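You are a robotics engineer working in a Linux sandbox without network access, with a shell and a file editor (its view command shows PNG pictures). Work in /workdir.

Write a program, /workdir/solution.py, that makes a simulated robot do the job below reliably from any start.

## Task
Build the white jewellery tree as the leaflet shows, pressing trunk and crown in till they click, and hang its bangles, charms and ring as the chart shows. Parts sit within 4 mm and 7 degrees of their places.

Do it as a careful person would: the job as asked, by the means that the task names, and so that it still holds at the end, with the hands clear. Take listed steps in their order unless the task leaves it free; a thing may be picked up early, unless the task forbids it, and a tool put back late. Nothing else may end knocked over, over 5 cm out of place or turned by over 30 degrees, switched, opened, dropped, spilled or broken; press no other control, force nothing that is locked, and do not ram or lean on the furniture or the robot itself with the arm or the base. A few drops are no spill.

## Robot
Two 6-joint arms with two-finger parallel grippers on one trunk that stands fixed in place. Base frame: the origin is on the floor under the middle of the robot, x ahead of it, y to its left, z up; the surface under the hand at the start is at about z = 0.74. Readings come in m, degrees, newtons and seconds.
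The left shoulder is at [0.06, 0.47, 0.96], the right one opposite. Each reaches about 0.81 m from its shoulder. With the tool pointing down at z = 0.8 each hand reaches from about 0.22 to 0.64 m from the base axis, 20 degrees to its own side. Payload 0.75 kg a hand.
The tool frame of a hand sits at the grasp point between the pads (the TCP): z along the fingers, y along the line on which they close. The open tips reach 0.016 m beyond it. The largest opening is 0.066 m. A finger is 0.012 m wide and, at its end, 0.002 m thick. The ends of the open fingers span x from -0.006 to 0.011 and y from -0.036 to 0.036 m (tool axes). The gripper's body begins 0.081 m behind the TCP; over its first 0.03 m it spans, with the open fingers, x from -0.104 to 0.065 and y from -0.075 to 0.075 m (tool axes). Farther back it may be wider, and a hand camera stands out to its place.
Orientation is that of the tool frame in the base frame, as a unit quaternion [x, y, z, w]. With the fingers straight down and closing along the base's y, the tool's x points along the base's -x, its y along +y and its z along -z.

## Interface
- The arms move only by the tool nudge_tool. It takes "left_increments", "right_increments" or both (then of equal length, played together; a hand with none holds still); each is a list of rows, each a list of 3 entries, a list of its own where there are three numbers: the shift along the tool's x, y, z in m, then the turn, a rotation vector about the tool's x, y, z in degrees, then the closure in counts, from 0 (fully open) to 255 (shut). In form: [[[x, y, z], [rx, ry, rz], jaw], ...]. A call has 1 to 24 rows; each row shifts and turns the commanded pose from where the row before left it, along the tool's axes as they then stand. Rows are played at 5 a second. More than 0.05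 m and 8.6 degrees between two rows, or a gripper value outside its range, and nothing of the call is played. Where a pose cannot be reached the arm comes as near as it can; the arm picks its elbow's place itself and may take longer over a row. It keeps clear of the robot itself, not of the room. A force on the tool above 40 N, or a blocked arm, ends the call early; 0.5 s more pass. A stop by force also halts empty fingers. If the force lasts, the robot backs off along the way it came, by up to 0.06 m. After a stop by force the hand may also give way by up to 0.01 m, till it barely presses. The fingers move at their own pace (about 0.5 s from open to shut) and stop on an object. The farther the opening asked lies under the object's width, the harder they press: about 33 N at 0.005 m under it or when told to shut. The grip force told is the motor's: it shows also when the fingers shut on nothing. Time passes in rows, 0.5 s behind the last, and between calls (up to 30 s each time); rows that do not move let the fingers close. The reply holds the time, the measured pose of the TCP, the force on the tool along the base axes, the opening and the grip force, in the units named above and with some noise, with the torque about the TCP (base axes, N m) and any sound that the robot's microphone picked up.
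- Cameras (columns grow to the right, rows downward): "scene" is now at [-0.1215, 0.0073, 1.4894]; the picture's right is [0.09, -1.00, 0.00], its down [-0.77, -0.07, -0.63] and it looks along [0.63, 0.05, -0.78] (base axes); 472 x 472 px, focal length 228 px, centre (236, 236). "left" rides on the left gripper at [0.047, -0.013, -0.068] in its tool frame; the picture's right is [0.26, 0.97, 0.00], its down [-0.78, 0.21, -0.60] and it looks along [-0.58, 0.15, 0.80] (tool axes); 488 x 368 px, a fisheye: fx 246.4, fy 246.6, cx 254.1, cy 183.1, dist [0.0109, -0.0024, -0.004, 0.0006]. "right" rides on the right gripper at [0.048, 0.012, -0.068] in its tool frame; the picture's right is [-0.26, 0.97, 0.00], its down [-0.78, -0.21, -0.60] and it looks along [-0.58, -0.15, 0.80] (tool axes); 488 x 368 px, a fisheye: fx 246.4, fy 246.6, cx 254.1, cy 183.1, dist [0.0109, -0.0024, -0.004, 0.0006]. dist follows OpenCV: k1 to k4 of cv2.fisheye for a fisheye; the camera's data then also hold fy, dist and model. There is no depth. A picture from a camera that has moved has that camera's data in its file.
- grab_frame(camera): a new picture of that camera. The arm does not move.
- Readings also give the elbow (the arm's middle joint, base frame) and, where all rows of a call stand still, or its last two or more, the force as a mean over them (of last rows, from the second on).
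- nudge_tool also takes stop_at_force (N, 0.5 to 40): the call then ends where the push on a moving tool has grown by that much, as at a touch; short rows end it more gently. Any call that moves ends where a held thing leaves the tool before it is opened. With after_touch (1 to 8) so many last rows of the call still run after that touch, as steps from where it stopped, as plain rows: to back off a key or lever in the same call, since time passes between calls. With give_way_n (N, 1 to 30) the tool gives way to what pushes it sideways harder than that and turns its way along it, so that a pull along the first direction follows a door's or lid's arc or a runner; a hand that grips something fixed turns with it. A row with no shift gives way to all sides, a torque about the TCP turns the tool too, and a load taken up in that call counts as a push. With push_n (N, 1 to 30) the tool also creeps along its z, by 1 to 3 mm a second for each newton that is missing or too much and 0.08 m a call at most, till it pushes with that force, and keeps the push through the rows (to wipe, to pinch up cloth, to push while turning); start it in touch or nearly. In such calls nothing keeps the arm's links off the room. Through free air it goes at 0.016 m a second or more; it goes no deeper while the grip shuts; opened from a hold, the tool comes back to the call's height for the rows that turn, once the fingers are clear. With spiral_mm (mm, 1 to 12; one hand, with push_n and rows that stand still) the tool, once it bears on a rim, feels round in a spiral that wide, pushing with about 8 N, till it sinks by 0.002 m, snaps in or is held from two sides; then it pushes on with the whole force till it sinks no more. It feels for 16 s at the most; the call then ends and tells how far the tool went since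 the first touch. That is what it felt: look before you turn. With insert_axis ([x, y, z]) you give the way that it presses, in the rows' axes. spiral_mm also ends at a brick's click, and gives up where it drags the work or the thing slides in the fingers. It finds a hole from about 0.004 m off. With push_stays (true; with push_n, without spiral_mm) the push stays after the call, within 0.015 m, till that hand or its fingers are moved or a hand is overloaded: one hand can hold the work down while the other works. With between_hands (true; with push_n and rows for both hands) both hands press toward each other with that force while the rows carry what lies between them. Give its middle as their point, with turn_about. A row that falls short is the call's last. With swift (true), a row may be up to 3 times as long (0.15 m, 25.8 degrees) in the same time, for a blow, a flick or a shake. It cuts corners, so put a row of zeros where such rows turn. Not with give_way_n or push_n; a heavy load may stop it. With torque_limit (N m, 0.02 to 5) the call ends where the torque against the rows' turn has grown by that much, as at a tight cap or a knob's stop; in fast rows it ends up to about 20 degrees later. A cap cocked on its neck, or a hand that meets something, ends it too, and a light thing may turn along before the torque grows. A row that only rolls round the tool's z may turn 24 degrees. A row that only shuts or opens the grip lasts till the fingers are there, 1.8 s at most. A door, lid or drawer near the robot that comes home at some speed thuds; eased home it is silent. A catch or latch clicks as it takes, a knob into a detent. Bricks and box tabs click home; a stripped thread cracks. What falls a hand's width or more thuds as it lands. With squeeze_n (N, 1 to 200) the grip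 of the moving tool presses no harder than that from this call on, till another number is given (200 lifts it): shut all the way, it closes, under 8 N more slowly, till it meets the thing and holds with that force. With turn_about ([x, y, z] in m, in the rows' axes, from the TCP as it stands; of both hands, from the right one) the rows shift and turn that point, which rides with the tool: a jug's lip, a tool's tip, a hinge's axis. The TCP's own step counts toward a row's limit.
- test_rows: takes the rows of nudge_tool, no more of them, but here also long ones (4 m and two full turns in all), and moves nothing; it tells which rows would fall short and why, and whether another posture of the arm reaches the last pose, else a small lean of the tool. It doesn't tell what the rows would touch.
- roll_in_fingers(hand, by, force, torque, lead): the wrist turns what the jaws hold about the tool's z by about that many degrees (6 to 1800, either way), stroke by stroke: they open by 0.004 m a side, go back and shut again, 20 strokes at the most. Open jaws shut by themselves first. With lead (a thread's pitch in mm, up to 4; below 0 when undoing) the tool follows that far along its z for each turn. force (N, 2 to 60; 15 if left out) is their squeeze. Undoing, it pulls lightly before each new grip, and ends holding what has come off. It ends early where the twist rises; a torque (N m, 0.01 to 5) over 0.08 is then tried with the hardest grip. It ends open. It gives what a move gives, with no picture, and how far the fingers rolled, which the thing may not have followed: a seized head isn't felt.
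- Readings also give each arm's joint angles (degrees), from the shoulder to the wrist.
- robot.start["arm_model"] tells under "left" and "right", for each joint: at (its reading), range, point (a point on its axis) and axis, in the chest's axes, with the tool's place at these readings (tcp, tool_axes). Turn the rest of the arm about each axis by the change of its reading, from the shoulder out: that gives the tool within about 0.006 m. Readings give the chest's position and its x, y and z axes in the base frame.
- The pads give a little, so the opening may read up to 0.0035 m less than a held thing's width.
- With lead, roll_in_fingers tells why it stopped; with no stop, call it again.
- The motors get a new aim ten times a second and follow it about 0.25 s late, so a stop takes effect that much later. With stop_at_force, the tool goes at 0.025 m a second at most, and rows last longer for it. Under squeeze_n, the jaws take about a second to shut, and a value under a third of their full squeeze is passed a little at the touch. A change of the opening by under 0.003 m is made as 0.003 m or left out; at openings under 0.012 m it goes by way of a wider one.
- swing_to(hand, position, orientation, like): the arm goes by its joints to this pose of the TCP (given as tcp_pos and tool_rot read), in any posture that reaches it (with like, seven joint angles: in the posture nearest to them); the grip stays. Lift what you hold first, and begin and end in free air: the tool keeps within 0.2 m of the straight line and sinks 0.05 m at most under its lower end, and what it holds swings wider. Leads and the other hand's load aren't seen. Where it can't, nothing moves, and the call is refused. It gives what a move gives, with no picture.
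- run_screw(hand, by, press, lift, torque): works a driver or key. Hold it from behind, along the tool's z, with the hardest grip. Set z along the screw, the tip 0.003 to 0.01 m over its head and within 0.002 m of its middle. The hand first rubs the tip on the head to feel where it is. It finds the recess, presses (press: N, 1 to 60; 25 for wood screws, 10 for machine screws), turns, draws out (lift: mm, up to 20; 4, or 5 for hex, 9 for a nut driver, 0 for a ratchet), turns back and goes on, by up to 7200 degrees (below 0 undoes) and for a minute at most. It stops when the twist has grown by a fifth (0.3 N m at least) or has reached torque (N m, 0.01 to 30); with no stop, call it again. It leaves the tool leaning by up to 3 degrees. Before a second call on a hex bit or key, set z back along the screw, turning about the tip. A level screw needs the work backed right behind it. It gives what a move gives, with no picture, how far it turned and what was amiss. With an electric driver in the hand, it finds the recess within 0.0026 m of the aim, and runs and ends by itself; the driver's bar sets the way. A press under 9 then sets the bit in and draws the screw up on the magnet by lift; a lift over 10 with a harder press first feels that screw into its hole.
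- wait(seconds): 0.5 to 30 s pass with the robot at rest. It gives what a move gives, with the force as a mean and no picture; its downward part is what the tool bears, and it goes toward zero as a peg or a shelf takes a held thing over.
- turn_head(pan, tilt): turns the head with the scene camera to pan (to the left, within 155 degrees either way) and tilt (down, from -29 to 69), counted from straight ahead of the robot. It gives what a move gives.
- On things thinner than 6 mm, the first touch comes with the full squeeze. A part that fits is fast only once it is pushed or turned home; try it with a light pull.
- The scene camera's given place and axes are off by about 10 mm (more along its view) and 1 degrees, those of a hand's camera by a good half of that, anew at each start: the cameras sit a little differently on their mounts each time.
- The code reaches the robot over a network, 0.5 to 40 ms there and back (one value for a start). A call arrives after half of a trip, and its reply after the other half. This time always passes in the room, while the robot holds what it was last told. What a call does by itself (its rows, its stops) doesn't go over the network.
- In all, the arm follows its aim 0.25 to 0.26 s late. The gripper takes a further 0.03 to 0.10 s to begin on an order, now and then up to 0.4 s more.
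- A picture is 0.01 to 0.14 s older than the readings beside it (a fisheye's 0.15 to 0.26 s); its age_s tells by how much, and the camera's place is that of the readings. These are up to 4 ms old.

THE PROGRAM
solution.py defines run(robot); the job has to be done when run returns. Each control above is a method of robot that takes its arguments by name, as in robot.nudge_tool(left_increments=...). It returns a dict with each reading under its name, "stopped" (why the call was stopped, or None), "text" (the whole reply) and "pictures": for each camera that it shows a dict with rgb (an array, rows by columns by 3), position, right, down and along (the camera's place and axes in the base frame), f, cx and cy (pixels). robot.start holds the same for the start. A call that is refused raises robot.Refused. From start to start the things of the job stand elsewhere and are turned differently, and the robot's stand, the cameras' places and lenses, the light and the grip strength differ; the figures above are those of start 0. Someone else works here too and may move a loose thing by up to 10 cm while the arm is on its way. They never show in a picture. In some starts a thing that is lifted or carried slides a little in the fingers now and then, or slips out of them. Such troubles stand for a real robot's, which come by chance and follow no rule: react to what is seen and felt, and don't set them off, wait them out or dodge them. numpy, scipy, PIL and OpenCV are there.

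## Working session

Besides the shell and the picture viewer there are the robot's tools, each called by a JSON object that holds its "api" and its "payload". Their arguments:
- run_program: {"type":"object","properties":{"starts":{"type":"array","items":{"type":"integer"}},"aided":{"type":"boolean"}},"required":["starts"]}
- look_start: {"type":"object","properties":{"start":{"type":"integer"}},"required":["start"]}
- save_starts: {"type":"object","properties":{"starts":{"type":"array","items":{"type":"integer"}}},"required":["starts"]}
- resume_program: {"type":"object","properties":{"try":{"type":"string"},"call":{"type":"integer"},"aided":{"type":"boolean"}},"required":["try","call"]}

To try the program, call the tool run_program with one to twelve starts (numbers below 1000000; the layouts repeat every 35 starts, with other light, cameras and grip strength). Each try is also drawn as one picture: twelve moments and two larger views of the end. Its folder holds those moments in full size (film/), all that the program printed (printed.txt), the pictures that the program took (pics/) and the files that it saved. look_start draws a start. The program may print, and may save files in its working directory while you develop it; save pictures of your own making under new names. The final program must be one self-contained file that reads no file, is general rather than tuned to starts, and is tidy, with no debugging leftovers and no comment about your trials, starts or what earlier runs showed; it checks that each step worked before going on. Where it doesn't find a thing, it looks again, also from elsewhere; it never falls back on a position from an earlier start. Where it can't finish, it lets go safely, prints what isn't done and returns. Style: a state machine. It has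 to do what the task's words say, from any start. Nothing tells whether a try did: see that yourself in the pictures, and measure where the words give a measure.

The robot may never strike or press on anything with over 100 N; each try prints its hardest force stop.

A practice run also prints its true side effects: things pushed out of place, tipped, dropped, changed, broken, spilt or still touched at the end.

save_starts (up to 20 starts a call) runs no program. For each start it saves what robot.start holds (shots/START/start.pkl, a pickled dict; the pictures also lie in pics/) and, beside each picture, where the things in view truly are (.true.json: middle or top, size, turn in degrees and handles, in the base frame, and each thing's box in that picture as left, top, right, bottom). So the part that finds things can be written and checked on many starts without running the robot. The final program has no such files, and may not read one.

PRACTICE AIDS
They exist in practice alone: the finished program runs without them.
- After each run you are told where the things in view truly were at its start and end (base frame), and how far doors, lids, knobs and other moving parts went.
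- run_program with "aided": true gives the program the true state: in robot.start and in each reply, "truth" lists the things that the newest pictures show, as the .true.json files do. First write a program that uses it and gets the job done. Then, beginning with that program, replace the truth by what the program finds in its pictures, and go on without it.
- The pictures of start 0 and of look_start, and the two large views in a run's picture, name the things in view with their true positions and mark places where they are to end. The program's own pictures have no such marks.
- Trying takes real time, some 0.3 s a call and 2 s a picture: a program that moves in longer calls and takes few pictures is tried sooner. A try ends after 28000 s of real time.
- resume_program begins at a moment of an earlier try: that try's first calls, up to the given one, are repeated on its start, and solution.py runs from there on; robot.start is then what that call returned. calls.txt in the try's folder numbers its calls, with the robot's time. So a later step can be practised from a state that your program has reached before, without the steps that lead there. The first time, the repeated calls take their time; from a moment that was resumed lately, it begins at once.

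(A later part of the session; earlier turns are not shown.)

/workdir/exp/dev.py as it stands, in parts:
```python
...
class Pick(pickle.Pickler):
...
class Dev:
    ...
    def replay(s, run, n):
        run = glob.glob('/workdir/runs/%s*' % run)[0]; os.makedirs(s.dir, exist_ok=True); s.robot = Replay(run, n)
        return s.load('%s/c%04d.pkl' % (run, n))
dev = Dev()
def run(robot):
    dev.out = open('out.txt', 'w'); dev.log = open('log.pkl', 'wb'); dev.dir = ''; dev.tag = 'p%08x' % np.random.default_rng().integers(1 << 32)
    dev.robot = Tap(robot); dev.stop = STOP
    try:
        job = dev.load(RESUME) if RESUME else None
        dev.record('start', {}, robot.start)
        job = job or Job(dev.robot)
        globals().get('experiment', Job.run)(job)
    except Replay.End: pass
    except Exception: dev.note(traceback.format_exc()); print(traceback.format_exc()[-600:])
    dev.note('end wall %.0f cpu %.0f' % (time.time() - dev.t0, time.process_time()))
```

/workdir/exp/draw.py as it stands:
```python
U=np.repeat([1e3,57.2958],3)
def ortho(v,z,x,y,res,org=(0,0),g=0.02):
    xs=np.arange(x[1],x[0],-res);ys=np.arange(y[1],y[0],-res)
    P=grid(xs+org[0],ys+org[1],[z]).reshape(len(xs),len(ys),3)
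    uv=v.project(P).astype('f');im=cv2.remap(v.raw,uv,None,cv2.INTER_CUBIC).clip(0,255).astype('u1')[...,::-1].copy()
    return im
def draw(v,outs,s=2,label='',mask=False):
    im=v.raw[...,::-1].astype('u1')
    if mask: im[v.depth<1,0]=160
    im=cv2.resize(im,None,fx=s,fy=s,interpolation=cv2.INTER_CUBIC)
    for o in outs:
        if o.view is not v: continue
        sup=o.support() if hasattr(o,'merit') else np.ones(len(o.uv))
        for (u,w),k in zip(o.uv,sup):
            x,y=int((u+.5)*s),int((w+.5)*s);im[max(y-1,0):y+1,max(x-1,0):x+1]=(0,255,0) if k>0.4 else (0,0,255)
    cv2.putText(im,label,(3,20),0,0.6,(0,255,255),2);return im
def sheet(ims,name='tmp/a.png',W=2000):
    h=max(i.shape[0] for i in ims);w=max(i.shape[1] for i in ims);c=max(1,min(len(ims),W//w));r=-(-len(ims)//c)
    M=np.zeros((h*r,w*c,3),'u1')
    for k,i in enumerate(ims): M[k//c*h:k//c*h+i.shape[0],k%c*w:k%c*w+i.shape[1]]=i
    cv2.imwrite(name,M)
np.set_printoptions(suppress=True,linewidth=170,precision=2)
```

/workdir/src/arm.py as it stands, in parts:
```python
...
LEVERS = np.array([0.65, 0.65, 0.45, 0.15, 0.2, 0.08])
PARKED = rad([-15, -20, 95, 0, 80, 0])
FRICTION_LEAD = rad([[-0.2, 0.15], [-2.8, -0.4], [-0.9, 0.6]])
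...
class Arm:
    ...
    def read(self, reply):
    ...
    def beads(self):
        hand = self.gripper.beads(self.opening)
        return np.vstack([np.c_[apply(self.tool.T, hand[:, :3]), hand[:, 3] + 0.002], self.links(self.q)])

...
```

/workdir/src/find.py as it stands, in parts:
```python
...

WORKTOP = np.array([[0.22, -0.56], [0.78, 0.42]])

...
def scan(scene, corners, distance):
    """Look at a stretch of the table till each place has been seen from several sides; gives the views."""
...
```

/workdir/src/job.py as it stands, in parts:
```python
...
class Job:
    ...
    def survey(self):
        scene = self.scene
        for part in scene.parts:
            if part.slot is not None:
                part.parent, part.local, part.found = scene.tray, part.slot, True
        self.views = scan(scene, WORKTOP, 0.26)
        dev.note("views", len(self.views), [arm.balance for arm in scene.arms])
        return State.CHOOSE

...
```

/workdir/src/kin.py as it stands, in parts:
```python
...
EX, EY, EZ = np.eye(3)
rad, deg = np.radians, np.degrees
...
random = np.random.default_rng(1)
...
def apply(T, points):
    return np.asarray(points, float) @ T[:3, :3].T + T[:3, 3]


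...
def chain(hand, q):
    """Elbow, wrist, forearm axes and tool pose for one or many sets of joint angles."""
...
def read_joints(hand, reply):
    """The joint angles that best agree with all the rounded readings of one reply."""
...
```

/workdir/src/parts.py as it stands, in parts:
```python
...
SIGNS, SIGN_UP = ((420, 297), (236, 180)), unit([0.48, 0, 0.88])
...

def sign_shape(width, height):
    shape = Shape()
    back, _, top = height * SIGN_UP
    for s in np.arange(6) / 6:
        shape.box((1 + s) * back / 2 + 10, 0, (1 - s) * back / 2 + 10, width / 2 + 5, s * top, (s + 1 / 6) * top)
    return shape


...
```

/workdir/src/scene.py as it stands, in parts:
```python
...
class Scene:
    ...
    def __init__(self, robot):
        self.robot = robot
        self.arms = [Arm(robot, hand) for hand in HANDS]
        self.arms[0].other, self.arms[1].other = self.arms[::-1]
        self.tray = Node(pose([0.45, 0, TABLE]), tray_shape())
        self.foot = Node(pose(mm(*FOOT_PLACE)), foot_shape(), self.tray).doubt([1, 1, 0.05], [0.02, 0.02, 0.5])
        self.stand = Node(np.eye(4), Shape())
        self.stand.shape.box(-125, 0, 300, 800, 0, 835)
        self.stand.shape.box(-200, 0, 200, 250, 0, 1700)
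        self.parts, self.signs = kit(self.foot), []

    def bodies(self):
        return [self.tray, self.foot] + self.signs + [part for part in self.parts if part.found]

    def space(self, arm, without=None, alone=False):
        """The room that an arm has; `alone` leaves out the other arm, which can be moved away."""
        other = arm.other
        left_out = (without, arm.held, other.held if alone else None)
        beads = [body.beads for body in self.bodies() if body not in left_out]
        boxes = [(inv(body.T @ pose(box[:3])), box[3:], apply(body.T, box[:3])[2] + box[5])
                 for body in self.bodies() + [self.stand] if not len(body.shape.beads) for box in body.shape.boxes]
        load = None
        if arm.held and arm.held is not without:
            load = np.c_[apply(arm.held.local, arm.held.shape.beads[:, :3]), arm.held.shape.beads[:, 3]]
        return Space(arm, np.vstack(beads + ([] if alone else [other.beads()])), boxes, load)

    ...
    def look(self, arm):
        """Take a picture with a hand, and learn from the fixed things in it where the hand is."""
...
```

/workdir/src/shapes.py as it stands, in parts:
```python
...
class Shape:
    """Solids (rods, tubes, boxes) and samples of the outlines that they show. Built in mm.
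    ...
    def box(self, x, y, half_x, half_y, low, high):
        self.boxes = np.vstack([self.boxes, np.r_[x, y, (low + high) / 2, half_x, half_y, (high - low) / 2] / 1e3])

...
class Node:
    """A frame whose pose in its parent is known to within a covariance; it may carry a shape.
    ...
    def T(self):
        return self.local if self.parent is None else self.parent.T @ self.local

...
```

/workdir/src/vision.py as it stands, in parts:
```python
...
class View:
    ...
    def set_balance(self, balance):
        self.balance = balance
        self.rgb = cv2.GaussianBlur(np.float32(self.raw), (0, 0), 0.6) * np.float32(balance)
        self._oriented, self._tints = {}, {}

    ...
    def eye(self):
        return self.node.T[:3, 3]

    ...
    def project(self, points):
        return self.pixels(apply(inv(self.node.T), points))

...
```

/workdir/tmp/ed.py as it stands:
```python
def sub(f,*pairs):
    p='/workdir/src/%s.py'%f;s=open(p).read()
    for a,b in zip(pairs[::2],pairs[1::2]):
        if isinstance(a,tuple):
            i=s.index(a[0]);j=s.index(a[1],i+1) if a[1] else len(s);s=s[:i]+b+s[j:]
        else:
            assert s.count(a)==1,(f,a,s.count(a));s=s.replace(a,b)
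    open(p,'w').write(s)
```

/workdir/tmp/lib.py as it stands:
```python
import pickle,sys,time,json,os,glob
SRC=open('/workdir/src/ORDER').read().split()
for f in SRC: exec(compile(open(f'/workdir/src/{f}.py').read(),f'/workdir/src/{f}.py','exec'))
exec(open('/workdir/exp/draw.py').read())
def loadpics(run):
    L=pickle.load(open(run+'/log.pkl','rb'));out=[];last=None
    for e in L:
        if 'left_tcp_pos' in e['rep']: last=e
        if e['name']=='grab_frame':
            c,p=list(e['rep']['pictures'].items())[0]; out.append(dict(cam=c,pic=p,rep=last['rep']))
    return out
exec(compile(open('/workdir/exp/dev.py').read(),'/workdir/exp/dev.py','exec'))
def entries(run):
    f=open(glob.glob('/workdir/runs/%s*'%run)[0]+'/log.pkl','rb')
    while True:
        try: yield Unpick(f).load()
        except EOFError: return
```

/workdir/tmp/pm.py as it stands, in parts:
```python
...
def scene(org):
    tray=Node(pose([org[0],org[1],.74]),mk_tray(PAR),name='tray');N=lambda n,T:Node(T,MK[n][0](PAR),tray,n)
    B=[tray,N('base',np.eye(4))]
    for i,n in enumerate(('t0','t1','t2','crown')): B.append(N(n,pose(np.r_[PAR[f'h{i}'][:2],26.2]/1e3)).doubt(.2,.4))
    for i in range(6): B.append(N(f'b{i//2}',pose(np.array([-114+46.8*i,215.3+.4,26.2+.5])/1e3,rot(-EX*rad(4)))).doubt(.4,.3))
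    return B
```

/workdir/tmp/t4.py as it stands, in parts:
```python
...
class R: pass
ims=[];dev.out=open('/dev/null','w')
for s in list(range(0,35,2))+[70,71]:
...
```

{"api": "run_program", "payload": {"starts": [27,18,4,8,7,17,24,28], "aided": true}}

```text
start 27: the program ran to its end; ended at 113 s after 61 calls; force stops 0; side effects: none; picture: runs/019_start27/film.png
truly, at the start (base frame, m): long bough middle [0.341, 0.331, 0.789], turned 90.0 degrees; purple resin bangle middle [0.575, -0.165, 0.783], turned 0.0 degrees; long bough middle [0.388, 0.331, 0.789], turned 90.0 degrees; teal resin bangle middle [0.575, -0.217, 0.783], turned 0.0 degrees; medium bough middle [0.435, 0.322, 0.789], turned 90.0 degrees; red resin bangle middle [0.575, -0.269, 0.783], turned 0.0 degrees; medium bough middle [0.482, 0.322, 0.789], turned 90.0 degrees; yellow resin bangle middle [0.483, -0.165, 0.783], turned 0.0 degrees; short bough middle [0.528, 0.313, 0.79], turned 90.0 degrees; blue resin bangle middle [0.483, -0.217, 0.783], turned 0.0 degrees; short bough middle [0.575, 0.313, 0.79], turned 90.0 degrees; orange resin bangle middle [0.483, -0.269, 0.783], turned 0.0 degrees; heart hoop charm middle [0.393, -0.25, 0.781], turned 0.0 degrees; square hoop charm middle [0.393, -0.295, 0.781], turned 0.0 degrees; ring spur middle [0.647, 0.097, 0.77], turned 40.0 degrees; long trunk piece middle [0.312, 0.157, 0.764], turned -109.0 degrees
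truly, at the end (base frame, m): long bough middle [0.341, 0.331, 0.789], turned 90.0 degrees; purple resin bangle middle [0.575, -0.165, 0.783], turned 0.0 degrees; long bough middle [0.388, 0.331, 0.789], turned 90.0 degrees; teal resin bangle middle [0.575, -0.217, 0.783], turned 0.0 degrees; medium bough middle [0.435, 0.322, 0.789], turned 90.0 degrees; red resin bangle middle [0.575, -0.269, 0.783], turned 0.0 degrees; medium bough middle [0.482, 0.322, 0.789], turned 90.0 degrees; yellow resin bangle middle [0.483, -0.165, 0.783], turned 0.0 degrees; short bough middle [0.528, 0.313, 0.79], turned 90.0 degrees; blue resin bangle middle [0.483, -0.217, 0.783], turned 0.0 degrees; orange resin bangle middle [0.483, -0.269, 0.783], turned 0.0 degrees; heart hoop charm middle [0.393, -0.25, 0.781], turned 0.0 degrees; square hoop charm middle [0.393, -0.295, 0.781], turned 0.0 degrees; ring spur middle [0.647, 0.097, 0.77], turned 40.0 degrees; green resin ring middle [0.571, -0.307, 0.756], turned -85.0 degrees; long trunk piece middle [0.312, 0.157, 0.764], turned -109.0 degrees
 0]], rest=2)
    ~~~~~~~~~^^^^^^^^^^^^^^^^^^^^^^^^^^^^^^^^^^^^^^^^^^^^^^^^^^^^^^^^^^^^^^^^^^^
  File "solution.py", line 1217, in play
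    self._send(rows + self.still(rest))
    ~~~~~~~~~~^^^^^^^^^^^^^^^^^^^^^^^^^
  File "solution.py", line 1225, in _send
    self._check(self.nudge(rows[first:first + 24]))
    ~~~~~~~~~~~^^^^^^^^^^^^^^^^^^^^^^^^^^^^^^^^^^^^
  File "solution.py", line 1230, in _check
    raise Setback(reply["stopped"] or f"the {self.hand} arm has fallen short")
<run_path>.Setback: stopped in row 17 (right hand): the arm was blocked; the commanded pose is now the measured one

start 18: the program ran to its end; ended at 93 s after 50 calls; force stops 0; side effects: none; picture: runs/019_start18/film.png
truly, at the start (base frame, m): long bough middle [0.391, 0.331, 0.789], turned 90.0 degrees; purple resin bangle middle [0.625, -0.165, 0.783], turned 0.0 degrees; long bough middle [0.438, 0.331, 0.789], turned 90.0 degrees; teal resin bangle middle [0.625, -0.217, 0.783], turned 0.0 degrees; medium bough middle [0.485, 0.322, 0.789], turned 90.0 degrees; red resin bangle middle [0.625, -0.269, 0.783], turned 0.0 degrees; medium bough middle [0.532, 0.322, 0.789], turned 90.0 degrees; yellow resin bangle middle [0.533, -0.165, 0.783], turned 0.0 degrees; short bough middle [0.578, 0.313, 0.79], turned 90.0 degrees; blue resin bangle middle [0.533, -0.217, 0.783], turned 0.0 degrees; short bough middle [0.625, 0.313, 0.79], turned 90.0 degrees; orange resin bangle middle [0.533, -0.269, 0.783], turned 0.0 degrees; heart hoop charm middle [0.443, -0.25, 0.781], turned 0.0 degrees; square hoop charm middle [0.443, -0.295, 0.781], turned 0.0 degrees; ring spur middle [0.313, 0.215, 0.77], turned -57.0 degrees; green resin ring middle [0.404, -0.004, 0.756], turned 88.0 degrees
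truly, at the end (base frame, m): long bough middle [0.391, 0.331, 0.789], turned 90.0 degrees; purple resin bangle middle [0.625, -0.165, 0.783], turned 0.0 degrees; long bough middle [0.438, 0.331, 0.789], turned 90.0 degrees; teal resin bangle middle [0.625, -0.217, 0.783], turned 0.0 degrees; medium bough middle [0.485, 0.322, 0.789], turned 90.0 degrees; red resin bangle middle [0.625, -0.269, 0.783], turned 0.0 degrees; medium bough middle [0.532, 0.322, 0.789], turned 90.0 degrees; yellow resin bangle middle [0.533, -0.165, 0.783], turned 0.0 degrees; short bough middle [0.578, 0.313, 0.79], turned 90.0 degrees; blue resin bangle middle [0.533, -0.217, 0.783], turned 0.0 degrees; short bough middle [0.625, 0.313, 0.79], turned 90.0 degrees; orange resin bangle middle [0.533, -0.269, 0.783], turned 0.0 degrees; ring spur middle [0.313, 0.215, 0.77], turned -57.0 degrees; green resin ring middle [0.404, -0.004, 0.756], turned 88.0 degrees; long trunk piece middle [0.446, 0.1, 0.772], turned -85.0 degrees; medium trunk piece middle [0.314, 0.335, 0.754], turned 109.0 degrees
 0]], rest=2)
    ~~~~~~~~~^^^^^^^^^^^^^^^^^^^^^^^^^^^^^^^^^^^^^^^^^^^^^^^^^^^^^^^^^^^^^^^^^^^
  File "solution.py", line 1217, in play
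    self._send(rows + self.still(rest))
    ~~~~~~~~~~^^^^^^^^^^^^^^^^^^^^^^^^^
  File "solution.py", line 1225, in _send
    self._check(self.nudge(rows[first:first + 24]))
    ~~~~~~~~~~~^^^^^^^^^^^^^^^^^^^^^^^^^^^^^^^^^^^^
  File "solution.py", line 1230, in _check
    raise Setback(reply["stopped"] or f"the {self.hand} arm has fallen short")
<run_path>.Setback: stopped in row 15 (right hand): the arm was blocked; the commanded pose is now the measured one

start 4: the program ran to its end; ended at 133 s after 66 calls; force stops 0; side effects: none; picture: runs/019_start4/film.png
truly, at the start (base frame, m): long bough middle [0.391, 0.331, 0.789], turned 90.0 degrees; purple resin bangle middle [0.625, -0.165, 0.783], turned 0.0 degrees; long bough middle [0.438, 0.331, 0.789], turned 90.0 degrees; teal resin bangle middle [0.625, -0.217, 0.783], turned 0.0 degrees; medium bough middle [0.485, 0.322, 0.789], turned 90.0 degrees; red resin bangle middle [0.625, -0.269, 0.783], turned 0.0 degrees; medium bough middle [0.532, 0.322, 0.789], turned 90.0 degrees; yellow resin bangle middle [0.533, -0.165, 0.783], turned 0.0 degrees; short bough middle [0.578, 0.313, 0.79], turned 90.0 degrees; blue resin bangle middle [0.533, -0.217, 0.783], turned 0.0 degrees; short bough middle [0.625, 0.313, 0.79], turned 90.0 degrees; orange resin bangle middle [0.533, -0.269, 0.783], turned 0.0 degrees; heart hoop charm middle [0.443, -0.25, 0.781], turned 0.0 degrees; square hoop charm middle [0.443, -0.295, 0.781], turned 0.0 degrees; ring spur middle [0.656, -0.006, 0.781], turned -102.0 degrees; green resin ring middle [0.533, -0.114, 0.756], turned -125.0 degrees
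truly, at the end (base frame, m): long bough middle [0.391, 0.331, 0.789], turned 90.0 degrees; purple resin bangle middle [0.625, -0.165, 0.783], turned 0.0 degrees; long bough middle [0.438, 0.331, 0.789], turned 90.0 degrees; teal resin bangle middle [0.625, -0.217, 0.783], turned 0.0 degrees; medium bough middle [0.485, 0.322, 0.789], turned 90.0 degrees; red resin bangle middle [0.625, -0.269, 0.783], turned 0.0 degrees; medium bough middle [0.532, 0.322, 0.789], turned 90.0 degrees; yellow resin bangle middle [0.533, -0.165, 0.783], turned 0.0 degrees; short bough middle [0.578, 0.313, 0.79], turned 90.0 degrees; blue resin bangle middle [0.533, -0.217, 0.783], turned 0.0 degrees; short bough middle [0.625, 0.313, 0.79], turned 90.0 degrees; orange resin bangle middle [0.533, -0.269, 0.783], turned 0.0 degrees; heart hoop charm middle [0.443, -0.25, 0.781], turned 0.0 degrees; square hoop charm middle [0.443, -0.295, 0.781], turned 0.0 degrees; ring spur middle [0.656, -0.006, 0.781], turned -102.0 degrees; green resin ring middle [0.533, -0.114, 0.756], turned -125.0 degrees
^^^^^^^^^^^^^^^^^^^^^^^^^^^^^^^^^^^^^^^^^^^^^^^^^^^^^^^^^^^^^^^^^^
  File "solution.py", line 1217, in play
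    self._send(rows + self.still(rest))
    ~~~~~~~~~~^^^^^^^^^^^^^^^^^^^^^^^^^
  File "solution.py", line 1225, in _send
    self._check(self.nudge(rows[first:first + 24]))
    ~~~~~~~~~~~^^^^^^^^^^^^^^^^^^^^^^^^^^^^^^^^^^^^
  File "solution.py", line 1230, in _check
    raise Setback(reply["stopped"] or f"the {self.hand} arm has fallen short")
<run_path>.Setback: stopped in row 23 (right hand): the arm was blocked (hand on something outside); the commanded pose is now the measured one

start 8: the program ran to its end; ended at 125 s after 63 calls; force stops 0; side effects: none; picture: runs/019_start8/film.png
truly, at the start (base frame, m): long bough middle [0.441, 0.331, 0.789], turned 90.0 degrees; purple resin bangle middle [0.675, -0.165, 0.783], turned 0.0 degrees; long bough middle [0.488, 0.331, 0.789], turned 90.0 degrees; teal resin bangle middle [0.675, -0.217, 0.783], turned 0.0 degrees; medium bough middle [0.535, 0.322, 0.789], turned 90.0 degrees; red resin bangle middle [0.675, -0.269, 0.783], turned 0.0 degrees; medium bough middle [0.582, 0.322, 0.789], turned 90.0 degrees; yellow resin bangle middle [0.583, -0.165, 0.783], turned 0.0 degrees; short bough middle [0.628, 0.313, 0.79], turned 90.0 degrees; blue resin bangle middle [0.583, -0.217, 0.783], turned 0.0 degrees; short bough middle [0.675, 0.313, 0.79], turned 90.0 degrees; orange resin bangle middle [0.583, -0.269, 0.783], turned 0.0 degrees; heart hoop charm middle [0.493, -0.25, 0.781], turned 0.0 degrees; ring spur middle [0.64, 0.2, 0.781], turned -170.0 degrees; green resin ring middle [0.366, -0.155, 0.745], turned 134.0 degrees; long trunk piece middle [0.549, 0.211, 0.769], turned 175.0 degrees
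truly, at the end (base frame, m): long bough middle [0.441, 0.331, 0.789], turned 90.0 degrees; purple resin bangle middle [0.675, -0.165, 0.783], turned 0.0 degrees; long bough middle [0.488, 0.331, 0.789], turned 90.0 degrees; teal resin bangle middle [0.675, -0.217, 0.783], turned 0.0 degrees; medium bough middle [0.535, 0.322, 0.789], turned 90.0 degrees; red resin bangle middle [0.675, -0.269, 0.783], turned 0.0 degrees; medium bough middle [0.582, 0.322, 0.789], turned 90.0 degrees; yellow resin bangle middle [0.583, -0.165, 0.783], turned 0.0 degrees; short bough middle [0.628, 0.313, 0.79], turned 90.0 degrees; blue resin bangle middle [0.583, -0.217, 0.783], turned 0.0 degrees; short bough middle [0.675, 0.313, 0.79], turned 90.0 degrees; orange resin bangle middle [0.583, -0.269, 0.783], turned 0.0 degrees; heart hoop charm middle [0.493, -0.25, 0.781], turned 0.0 degrees; square hoop charm middle [0.493, -0.295, 0.781], turned 0.0 degrees; ring spur middle [0.64, 0.2, 0.781], turned -170.0 degrees; green resin ring middle [0.366, -0.155, 0.745], turned 134.0 degrees
, 0]], rest=2)
    ~~~~~~~~~^^^^^^^^^^^^^^^^^^^^^^^^^^^^^^^^^^^^^^^^^^^^^^^^^^^^^^^^^^^^^^^^^^^
  File "solution.py", line 1217, in play
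    self._send(rows + self.still(rest))
    ~~~~~~~~~~^^^^^^^^^^^^^^^^^^^^^^^^^
  File "solution.py", line 1225, in _send
    self._check(self.nudge(rows[first:first + 24]))
    ~~~~~~~~~~~^^^^^^^^^^^^^^^^^^^^^^^^^^^^^^^^^^^^
  File "solution.py", line 1230, in _check
    raise Setback(reply["stopped"] or f"the {self.hand} arm has fallen short")
<run_path>.Setback: stopped in row 8 (right hand): the arm was blocked; the commanded pose is now the measured one

start 7: the program ran to its end; ended at 159 s after 77 calls; force stops 0; side effects: none; picture: runs/019_start7/film.png
truly, at the start (base frame, m): long bough middle [0.391, 0.281, 0.789], turned 90.0 degrees; purple resin bangle middle [0.625, -0.215, 0.783], turned 0.0 degrees; long bough middle [0.438, 0.281, 0.789], turned 90.0 degrees; teal resin bangle middle [0.625, -0.267, 0.783], turned 0.0 degrees; medium bough middle [0.485, 0.272, 0.789], turned 90.0 degrees; red resin bangle middle [0.625, -0.319, 0.783], turned 0.0 degrees; medium bough middle [0.532, 0.272, 0.789], turned 90.0 degrees; yellow resin bangle middle [0.533, -0.215, 0.783], turned 0.0 degrees; short bough middle [0.578, 0.263, 0.79], turned 90.0 degrees; blue resin bangle middle [0.533, -0.267, 0.783], turned 0.0 degrees; short bough middle [0.625, 0.263, 0.79], turned 90.0 degrees; orange resin bangle middle [0.533, -0.319, 0.783], turned 0.0 degrees; ring spur middle [0.45, -0.07, 0.781], turned -6.0 degrees; green resin ring middle [0.322, -0.076, 0.745], turned -14.0 degrees; long trunk piece middle [0.658, 0.23, 0.768], turned 155.0 degrees; medium trunk piece middle [0.345, 0.014, 0.763], turned 84.0 degrees
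truly, at the end (base frame, m): long bough middle [0.391, 0.281, 0.789], turned 90.0 degrees; purple resin bangle middle [0.625, -0.215, 0.783], turned 0.0 degrees; long bough middle [0.438, 0.281, 0.789], turned 90.0 degrees; teal resin bangle middle [0.625, -0.267, 0.783], turned 0.0 degrees; medium bough middle [0.485, 0.272, 0.789], turned 90.0 degrees; red resin bangle middle [0.625, -0.319, 0.783], turned 0.0 degrees; medium bough middle [0.532, 0.272, 0.789], turned 90.0 degrees; yellow resin bangle middle [0.533, -0.215, 0.783], turned 0.0 degrees; short bough middle [0.578, 0.263, 0.79], turned 90.0 degrees; blue resin bangle middle [0.533, -0.267, 0.783], turned 0.0 degrees; short bough middle [0.625, 0.263, 0.79], turned 90.0 degrees; orange resin bangle middle [0.533, -0.319, 0.783], turned 0.0 degrees; long trunk piece middle [0.658, 0.23, 0.768], turned 155.0 degrees; medium trunk piece middle [0.345, 0.014, 0.763], turned 84.0 degrees; short trunk piece middle [0.39, -0.085, 0.789], turned -90.0 degrees; tree crown middle [0.353, -0.222, 0.766], turned -95.0 degrees

start 17: the program ran to its end; ended at 131 s after 66 calls; force stops 0; side effects: none; picture: runs/019_start17/film.png
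truly, at the start (base frame, m): long bough middle [0.341, 0.281, 0.789], turned 90.0 degrees; purple resin bangle middle [0.575, -0.215, 0.783], turned 0.0 degrees; long bough middle [0.388, 0.281, 0.789], turned 90.0 degrees; teal resin bangle middle [0.575, -0.267, 0.783], turned 0.0 degrees; medium bough middle [0.435, 0.272, 0.789], turned 90.0 degrees; red resin bangle middle [0.575, -0.319, 0.783], turned 0.0 degrees; medium bough middle [0.482, 0.272, 0.789], turned 90.0 degrees; yellow resin bangle middle [0.483, -0.215, 0.783], turned 0.0 degrees; short bough middle [0.528, 0.263, 0.79], turned 90.0 degrees; blue resin bangle middle [0.483, -0.267, 0.783], turned 0.0 degrees; short bough middle [0.575, 0.263, 0.79], turned 90.0 degrees; orange resin bangle middle [0.483, -0.319, 0.783], turned 0.0 degrees; heart hoop charm middle [0.393, -0.3, 0.781], turned 0.0 degrees; square hoop charm middle [0.393, -0.345, 0.781], turned 0.0 degrees; ring spur middle [0.63, 0.301, 0.77], turned -72.0 degrees; green resin ring middle [0.458, -0.399, 0.745], turned -15.0 degrees
truly, at the end (base frame, m): long bough middle [0.341, 0.281, 0.789], turned 90.0 degrees; purple resin bangle middle [0.575, -0.215, 0.783], turned 0.0 degrees; long bough middle [0.388, 0.281, 0.789], turned 90.0 degrees; teal resin bangle middle [0.575, -0.267, 0.783], turned 0.0 degrees; medium bough middle [0.435, 0.272, 0.789], turned 90.0 degrees; red resin bangle middle [0.575, -0.319, 0.783], turned 0.0 degrees; medium bough middle [0.482, 0.272, 0.789], turned 90.0 degrees; yellow resin bangle middle [0.483, -0.215, 0.783], turned 0.0 degrees; short bough middle [0.528, 0.263, 0.79], turned 90.0 degrees; blue resin bangle middle [0.483, -0.267, 0.783], turned 0.0 degrees; short bough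 middle [0.575, 0.263, 0.79], turned 90.0 degrees; orange resin bangle middle [0.483, -0.319, 0.783], turned 0.0 degrees; heart hoop charm middle [0.393, -0.3, 0.781], turned 0.0 degrees; square hoop charm middle [0.393, -0.345, 0.781], turned 0.0 degrees; ring spur middle [0.63, 0.301, 0.77], turned -72.0 degrees; green resin ring middle [0.458, -0.399, 0.745], turned -15.0 degrees

start 24: the program ran to its end; ended at 139 s after 72 calls; force stops 0; side effects: none; picture: runs/019_start24/film.png
truly, at the start (base frame, m): long bough middle [0.391, 0.181, 0.789], turned 90.0 degrees; purple resin bangle middle [0.625, -0.315, 0.783], turned 0.0 degrees; long bough middle [0.438, 0.181, 0.789], turned 90.0 degrees; teal resin bangle middle [0.625, -0.367, 0.783], turned 0.0 degrees; medium bough middle [0.485, 0.172, 0.789], turned 90.0 degrees; red resin bangle middle [0.625, -0.419, 0.783], turned 0.0 degrees; medium bough middle [0.532, 0.172, 0.789], turned 90.0 degrees; yellow resin bangle middle [0.533, -0.315, 0.783], turned 0.0 degrees; short bough middle [0.578, 0.163, 0.79], turned 90.0 degrees; blue resin bangle middle [0.533, -0.367, 0.783], turned 0.0 degrees; short bough middle [0.625, 0.163, 0.79], turned 90.0 degrees; orange resin bangle middle [0.533, -0.419, 0.783], turned 0.0 degrees; heart hoop charm middle [0.443, -0.4, 0.781], turned 0.0 degrees; square hoop charm middle [0.443, -0.445, 0.781], turned 0.0 degrees; ring spur middle [0.528, 0.053, 0.781], turned 88.0 degrees; green resin ring middle [0.443, -0.178, 0.756], turned 175.0 degrees
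truly, at the end (base frame, m): long bough middle [0.391, 0.181, 0.789], turned 90.0 degrees; purple resin bangle middle [0.625, -0.315, 0.783], turned 0.0 degrees; long bough middle [0.438, 0.181, 0.789], turned 90.0 degrees; teal resin bangle middle [0.625, -0.367, 0.783], turned 0.0 degrees; medium bough middle [0.485, 0.172, 0.789], turned 90.0 degrees; red resin bangle middle [0.625, -0.419, 0.783], turned 0.0 degrees; medium bough middle [0.532, 0.172, 0.789], turned 90.0 degrees; yellow resin bangle middle [0.533, -0.315, 0.783], turned 0.0 degrees; short bough middle [0.578, 0.163, 0.79], turned 90.0 degrees; blue resin bangle middle [0.533, -0.367, 0.783], turned 0.0 degrees; short bough middle [0.625, 0.163, 0.79], turned 90.0 degrees; orange resin bangle middle [0.533, -0.419, 0.783], turned 0.0 degrees; heart hoop charm middle [0.443, -0.4, 0.781], turned 0.0 degrees; square hoop charm middle [0.443, -0.445, 0.781], turned 0.0 degrees; ring spur middle [0.528, 0.053, 0.781], turned 88.0 degrees; green resin ring middle [0.443, -0.178, 0.756], turned 175.0 degrees

start 28: the program ran to its end; ended at 149 s after 74 calls; force stops 0; side effects: none; picture: runs/019_start28/film.png
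truly, at the start (base frame, m): long bough middle [0.391, 0.231, 0.789], turned 90.0 degrees; purple resin bangle middle [0.625, -0.265, 0.783], turned 0.0 degrees; long bough middle [0.438, 0.231, 0.789], turned 90.0 degrees; teal resin bangle middle [0.625, -0.317, 0.783], turned 0.0 degrees; medium bough middle [0.485, 0.222, 0.789], turned 90.0 degrees; red resin bangle middle [0.625, -0.369, 0.783], turned 0.0 degrees; medium bough middle [0.532, 0.222, 0.789], turned 90.0 degrees; yellow resin bangle middle [0.533, -0.265, 0.783], turned 0.0 degrees; short bough middle [0.578, 0.213, 0.79], turned 90.0 degrees; blue resin bangle middle [0.533, -0.317, 0.783], turned 0.0 degrees; short bough middle [0.625, 0.213, 0.79], turned 90.0 degrees; orange resin bangle middle [0.533, -0.369, 0.783], turned 0.0 degrees; heart hoop charm middle [0.443, -0.35, 0.781], turned 0.0 degrees; square hoop charm middle [0.443, -0.395, 0.781], turned 0.0 degrees; ring spur middle [0.654, 0.072, 0.781], turned 52.0 degrees; green resin ring middle [0.633, -0.223, 0.756], turned 63.0 degrees
truly, at the end (base frame, m): long bough middle [0.391, 0.231, 0.789], turned 90.0 degrees; purple resin bangle middle [0.625, -0.265, 0.783], turned 0.0 degrees; long bough middle [0.438, 0.231, 0.789], turned 90.0 degrees; teal resin bangle middle [0.625, -0.317, 0.783], turned 0.0 degrees; medium bough middle [0.485, 0.222, 0.789], turned 90.0 degrees; red resin bangle middle [0.625, -0.369, 0.783], turned 0.0 degrees; medium bough middle [0.532, 0.222, 0.789], turned 90.0 degrees; yellow resin bangle middle [0.533, -0.265, 0.783], turned 0.0 degrees; short bough middle [0.578, 0.213, 0.79], turned 90.0 degrees; blue resin bangle middle [0.533, -0.317, 0.783], turned 0.0 degrees; short bough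 middle [0.625, 0.213, 0.79], turned 90.0 degrees; orange resin bangle middle [0.533, -0.369, 0.783], turned 0.0 degrees; heart hoop charm middle [0.443, -0.35, 0.781], turned 0.0 degrees; square hoop charm middle [0.443, -0.395, 0.781], turned 0.0 degrees; ring spur middle [0.654, 0.072, 0.781], turned 52.0 degrees; green resin ring middle [0.633, -0.223, 0.756], turned 63.0 degrees
```

```bash
cd /workdir && sed -i 's/print(traceback.format_exc()\[-600:\])/print(traceback.format_exc()[-160:])/' exp/dev.py && cat > tmp/t.py <<'EOF'
exec(open('tmp/lib.py').read())
ims=[]
for r in sys.argv[1:]:
    last=None
    for e in entries(r):
        rep=e['rep']
        if e['name']=='grab_frame' or isinstance(rep,str): continue
        if rep.get('stopped'):
            h='right' if 'right hand' in rep['stopped'] else 'left';q=read_joints(h,rep);el,wr,_,T=chain(h,q)
            print(r,e['n'],rep['stopped'][11:70],len(e['args'].get(h+'_increments',[])),'\n  from',deg(read_joints(h,last)).round(),'at',deg(q).round(),'elbow',el,'wrist',wr,'tcp',T[:3,3],'x',T[:3,0],rep[h+'_contact_force']);break
        last=rep
EOF
python3 tmp/t.py 019_start27 019_start18 019_start4 019_start8; ls runs/019_start27/film | tail -3; python3 - <<'EOF'
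import cv2,glob,numpy as np
ims=[]
for s in (27,18,4,8):
    im=cv2.imread(sorted(glob.glob('/workdir/runs/019_start%d/film/*'%s))[11]);ims.append(cv2.resize(im,(490,490*im.shape[0]//im.shape[1]),interpolation=cv2.INTER_AREA))
cv2.imwrite('/workdir/tmp/a.png',np.hstack(ims))
EOF
```

```text
019_start27 60 row 17 (right hand): the arm was blocked; the commanded pos 22 
  from [ 28.  32.  70.  21.  41. 109.] at [-24.  11. 107.  19.  78.  -2.] elbow [ 0.17 -0.52  1.24] wrist [ 0.41 -0.62  1.1 ] tcp [ 0.39 -0.55  0.92] x [-0.86  0.42  0.28] [-3.7, 1.0, -1.0]
019_start18 49 row 15 (right hand): the arm was blocked; the commanded pos 17 
  from [ 12. -20. 134.  44.  62.  58.] at [-20.  34.  80.  54.  66. 109.] elbow [ 0.26 -0.54  1.18] wrist [ 0.52 -0.64  1.06] tcp [ 0.6  -0.51  0.93] x [0.73 0.21 0.65] [4.9, -0.7, -0.4]
019_start4 65 row 23 (right hand): the arm was blocked (hand on something 24 
  from [  25.   56.   43.  -46.   84. -113.] at [-19.  29.  84.   8. 103. -29.] elbow [ 0.25 -0.53  1.19] wrist [ 0.51 -0.62  1.08] tcp [ 0.41 -0.56  0.92] x [-0.86 -0.24  0.45] [-7.3, 2.9, 0.6]
019_start8 62 row 8 (right hand): the arm was blocked; the commanded pose 11 
  from [ -9.  42.  75.  65.  64. 120.] at [-17.  47.  48.  40.  83. 107.] elbow [ 0.31 -0.55  1.12] wrist [ 0.6  -0.63  1.09] tcp [ 0.64 -0.51  0.94] x [0.54 0.58 0.61] [13.1, -3.1, 0.8]
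09_91s.png
10_108s.png
11_113s.png
```

View /workdir/tmp/a.png

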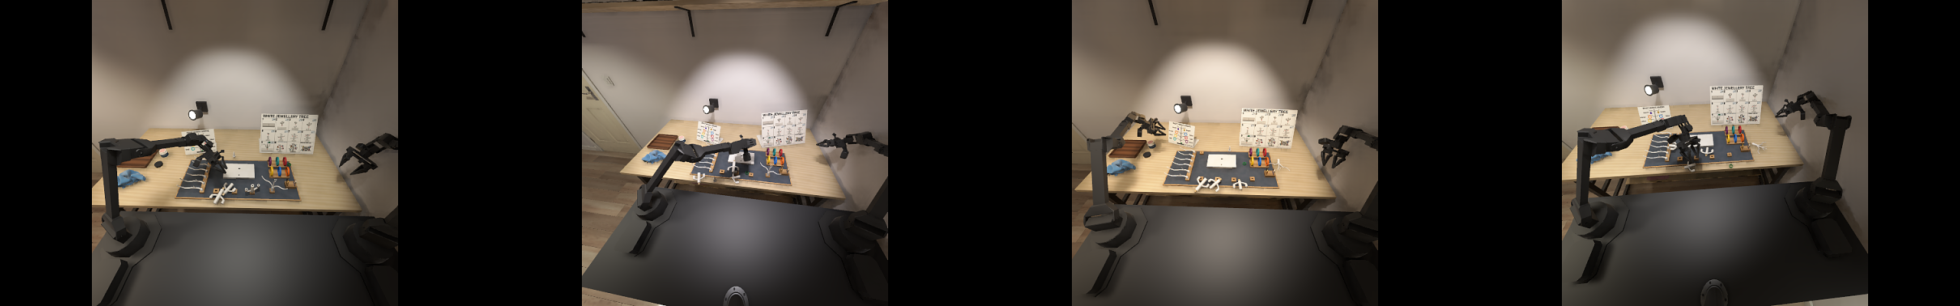

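```bash
cd /workdir
cat > tmp/e.py <<'EOF'
exec(open('tmp/ed.py').read())
sub('parts','def sign_shape(','''def walls_shape():
    shape = Shape()
    shape.box(0, -900, 1500, 190, -700, 1500)
    shape.box(560, 0, 190, 1500, -700, 1500)
    return shape


def stand_shape():
    shape = Shape()
    shape.box(-125, 0, 300, 800, 0, 835)
    shape.box(-200, 0, 200, 250, 0, 1700)
    return shape


def sign_shape(''')
sub('scene',('        self.stand = Node(np.eye(4), Shape())','        self.parts, self.signs'),'''        self.room = [Node(np.eye(4), stand_shape()), Node(np.eye(4), walls_shape(), self.tray)]
''','self.bodies() + [self.stand]','self.bodies() + self.room')
sub('arm','rad([-15, -20, 95','rad([-6, -20, 95')
sub('find','np.array([[0.22, -0.56], [0.78, 0.42]])','np.array([[-0.21, -0.53], [0.28, 0.36]])')
sub('job','scan(scene, WORKTOP, 0.26)','scan(scene, scene.tray.T[:2, 3] + WORKTOP, 0.26)')
EOF
cat > tmp/mkv.py <<'EOF'
exec(open('tmp/lib.py').read())
dev.out=open('/dev/null','w');dev.show=lambda *a:0;ims=[]
for s in sys.argv[1:]:
    r='019_start'+s;n=int(sorted(glob.glob('runs/%s/c0*.pkl'%r))[1][-8:-4]);job=dev.replay(r+'/',n);sc=job.scene;job.views=[]
    for e in entries(r+'/'):
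        if e['n']<=n: continue
        if e['name']=='grab_frame':
            sc.robot=types.SimpleNamespace(grab_frame=lambda camera:e['rep']);job.views.append(sc.look(sc.arms[e['args']['camera']=='right']))
        else:
            for a in sc.arms: a.read(e['rep'])
            if e['rep'].get('stopped'): print('wall',sc.arms[1].beads()[:,1].min()-sc.tray.T[1,3],(sc.arms[1].beads()@[0,1,0,-1]).min()-sc.tray.T[1,3])
    for v in job.views: v.set_balance(v.arm.balance)
    sc.robot=dev.robot
    with open('runs/%s/c0999.pkl'%r,'wb') as f: Pick(f).dump((job,random.bit_generator.state,dev.truth))
    v=job.scene_view;im=v.raw[...,::-1].copy()
    for g,(W,H) in zip(sc.signs,SIGNS): cv2.polylines(im,[np.int32(v.project(apply(g.T,np.array([[0,W/2],[0,-W/2],[H,-W/2],[H,W/2]])@[SIGN_UP,EY]/1e3)).round())],True,(0,255,0))
    for P in ([(-.3,-.71,0),(.37,-.71,0),(.37,.8,0)],[(-.21,-.53,0),(.28,-.53,0),(.28,.36,0),(-.21,.36,0),(-.21,-.53,0)]): cv2.polylines(im,[np.int32(v.project(apply(sc.tray.T,P)).round())],False,(0,0,255))
    c=v.project(apply(sc.tray.T,[.08,-.1,0.04]));ims.append(cv2.resize(cv2.getRectSubPix(im,(350,180),tuple(c)),None,fx=1.4,fy=1.4));print(s,len(job.views))
sheet(ims)
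EOF
python3 tmp/e.py; python3 tmp/mkv.py 27 18 4 8 7 17 24 28
```

```text
Traceback (most recent call last):
  File "/workdir/tmp/mkv.py", line 4, in <module>
    r='019_start'+s;n=int(sorted(glob.glob('runs/%s/c0*.pkl'%r))[1][-8:-4]);job=dev.replay(r+'/',n);sc=job.scene;job.views=[]
                                                                                ~~~~~~~~~~^^^^^^^^^
  File "/workdir/exp/dev.py", line 107, in replay
    run = glob.glob('/workdir/runs/%s*' % run)[0]; os.makedirs(s.dir, exist_ok=True); s.robot = Replay(run, n)
                                                                                                ~~~~~~^^^^^^^^
  File "/workdir/exp/dev.py", line 43, in __init__
    s.f = open(run + '/log.pkl', 'rb'); s.n = n; s.start = Unpick(s.f).load()['rep']
          ~~~~^^^^^^^^^^^^^^^^^^^^^^^^
NotADirectoryError: [Errno 20] Not a directory: '/workdir/runs/019_start27/p346d8075_0051_right.npy/log.pkl'
```

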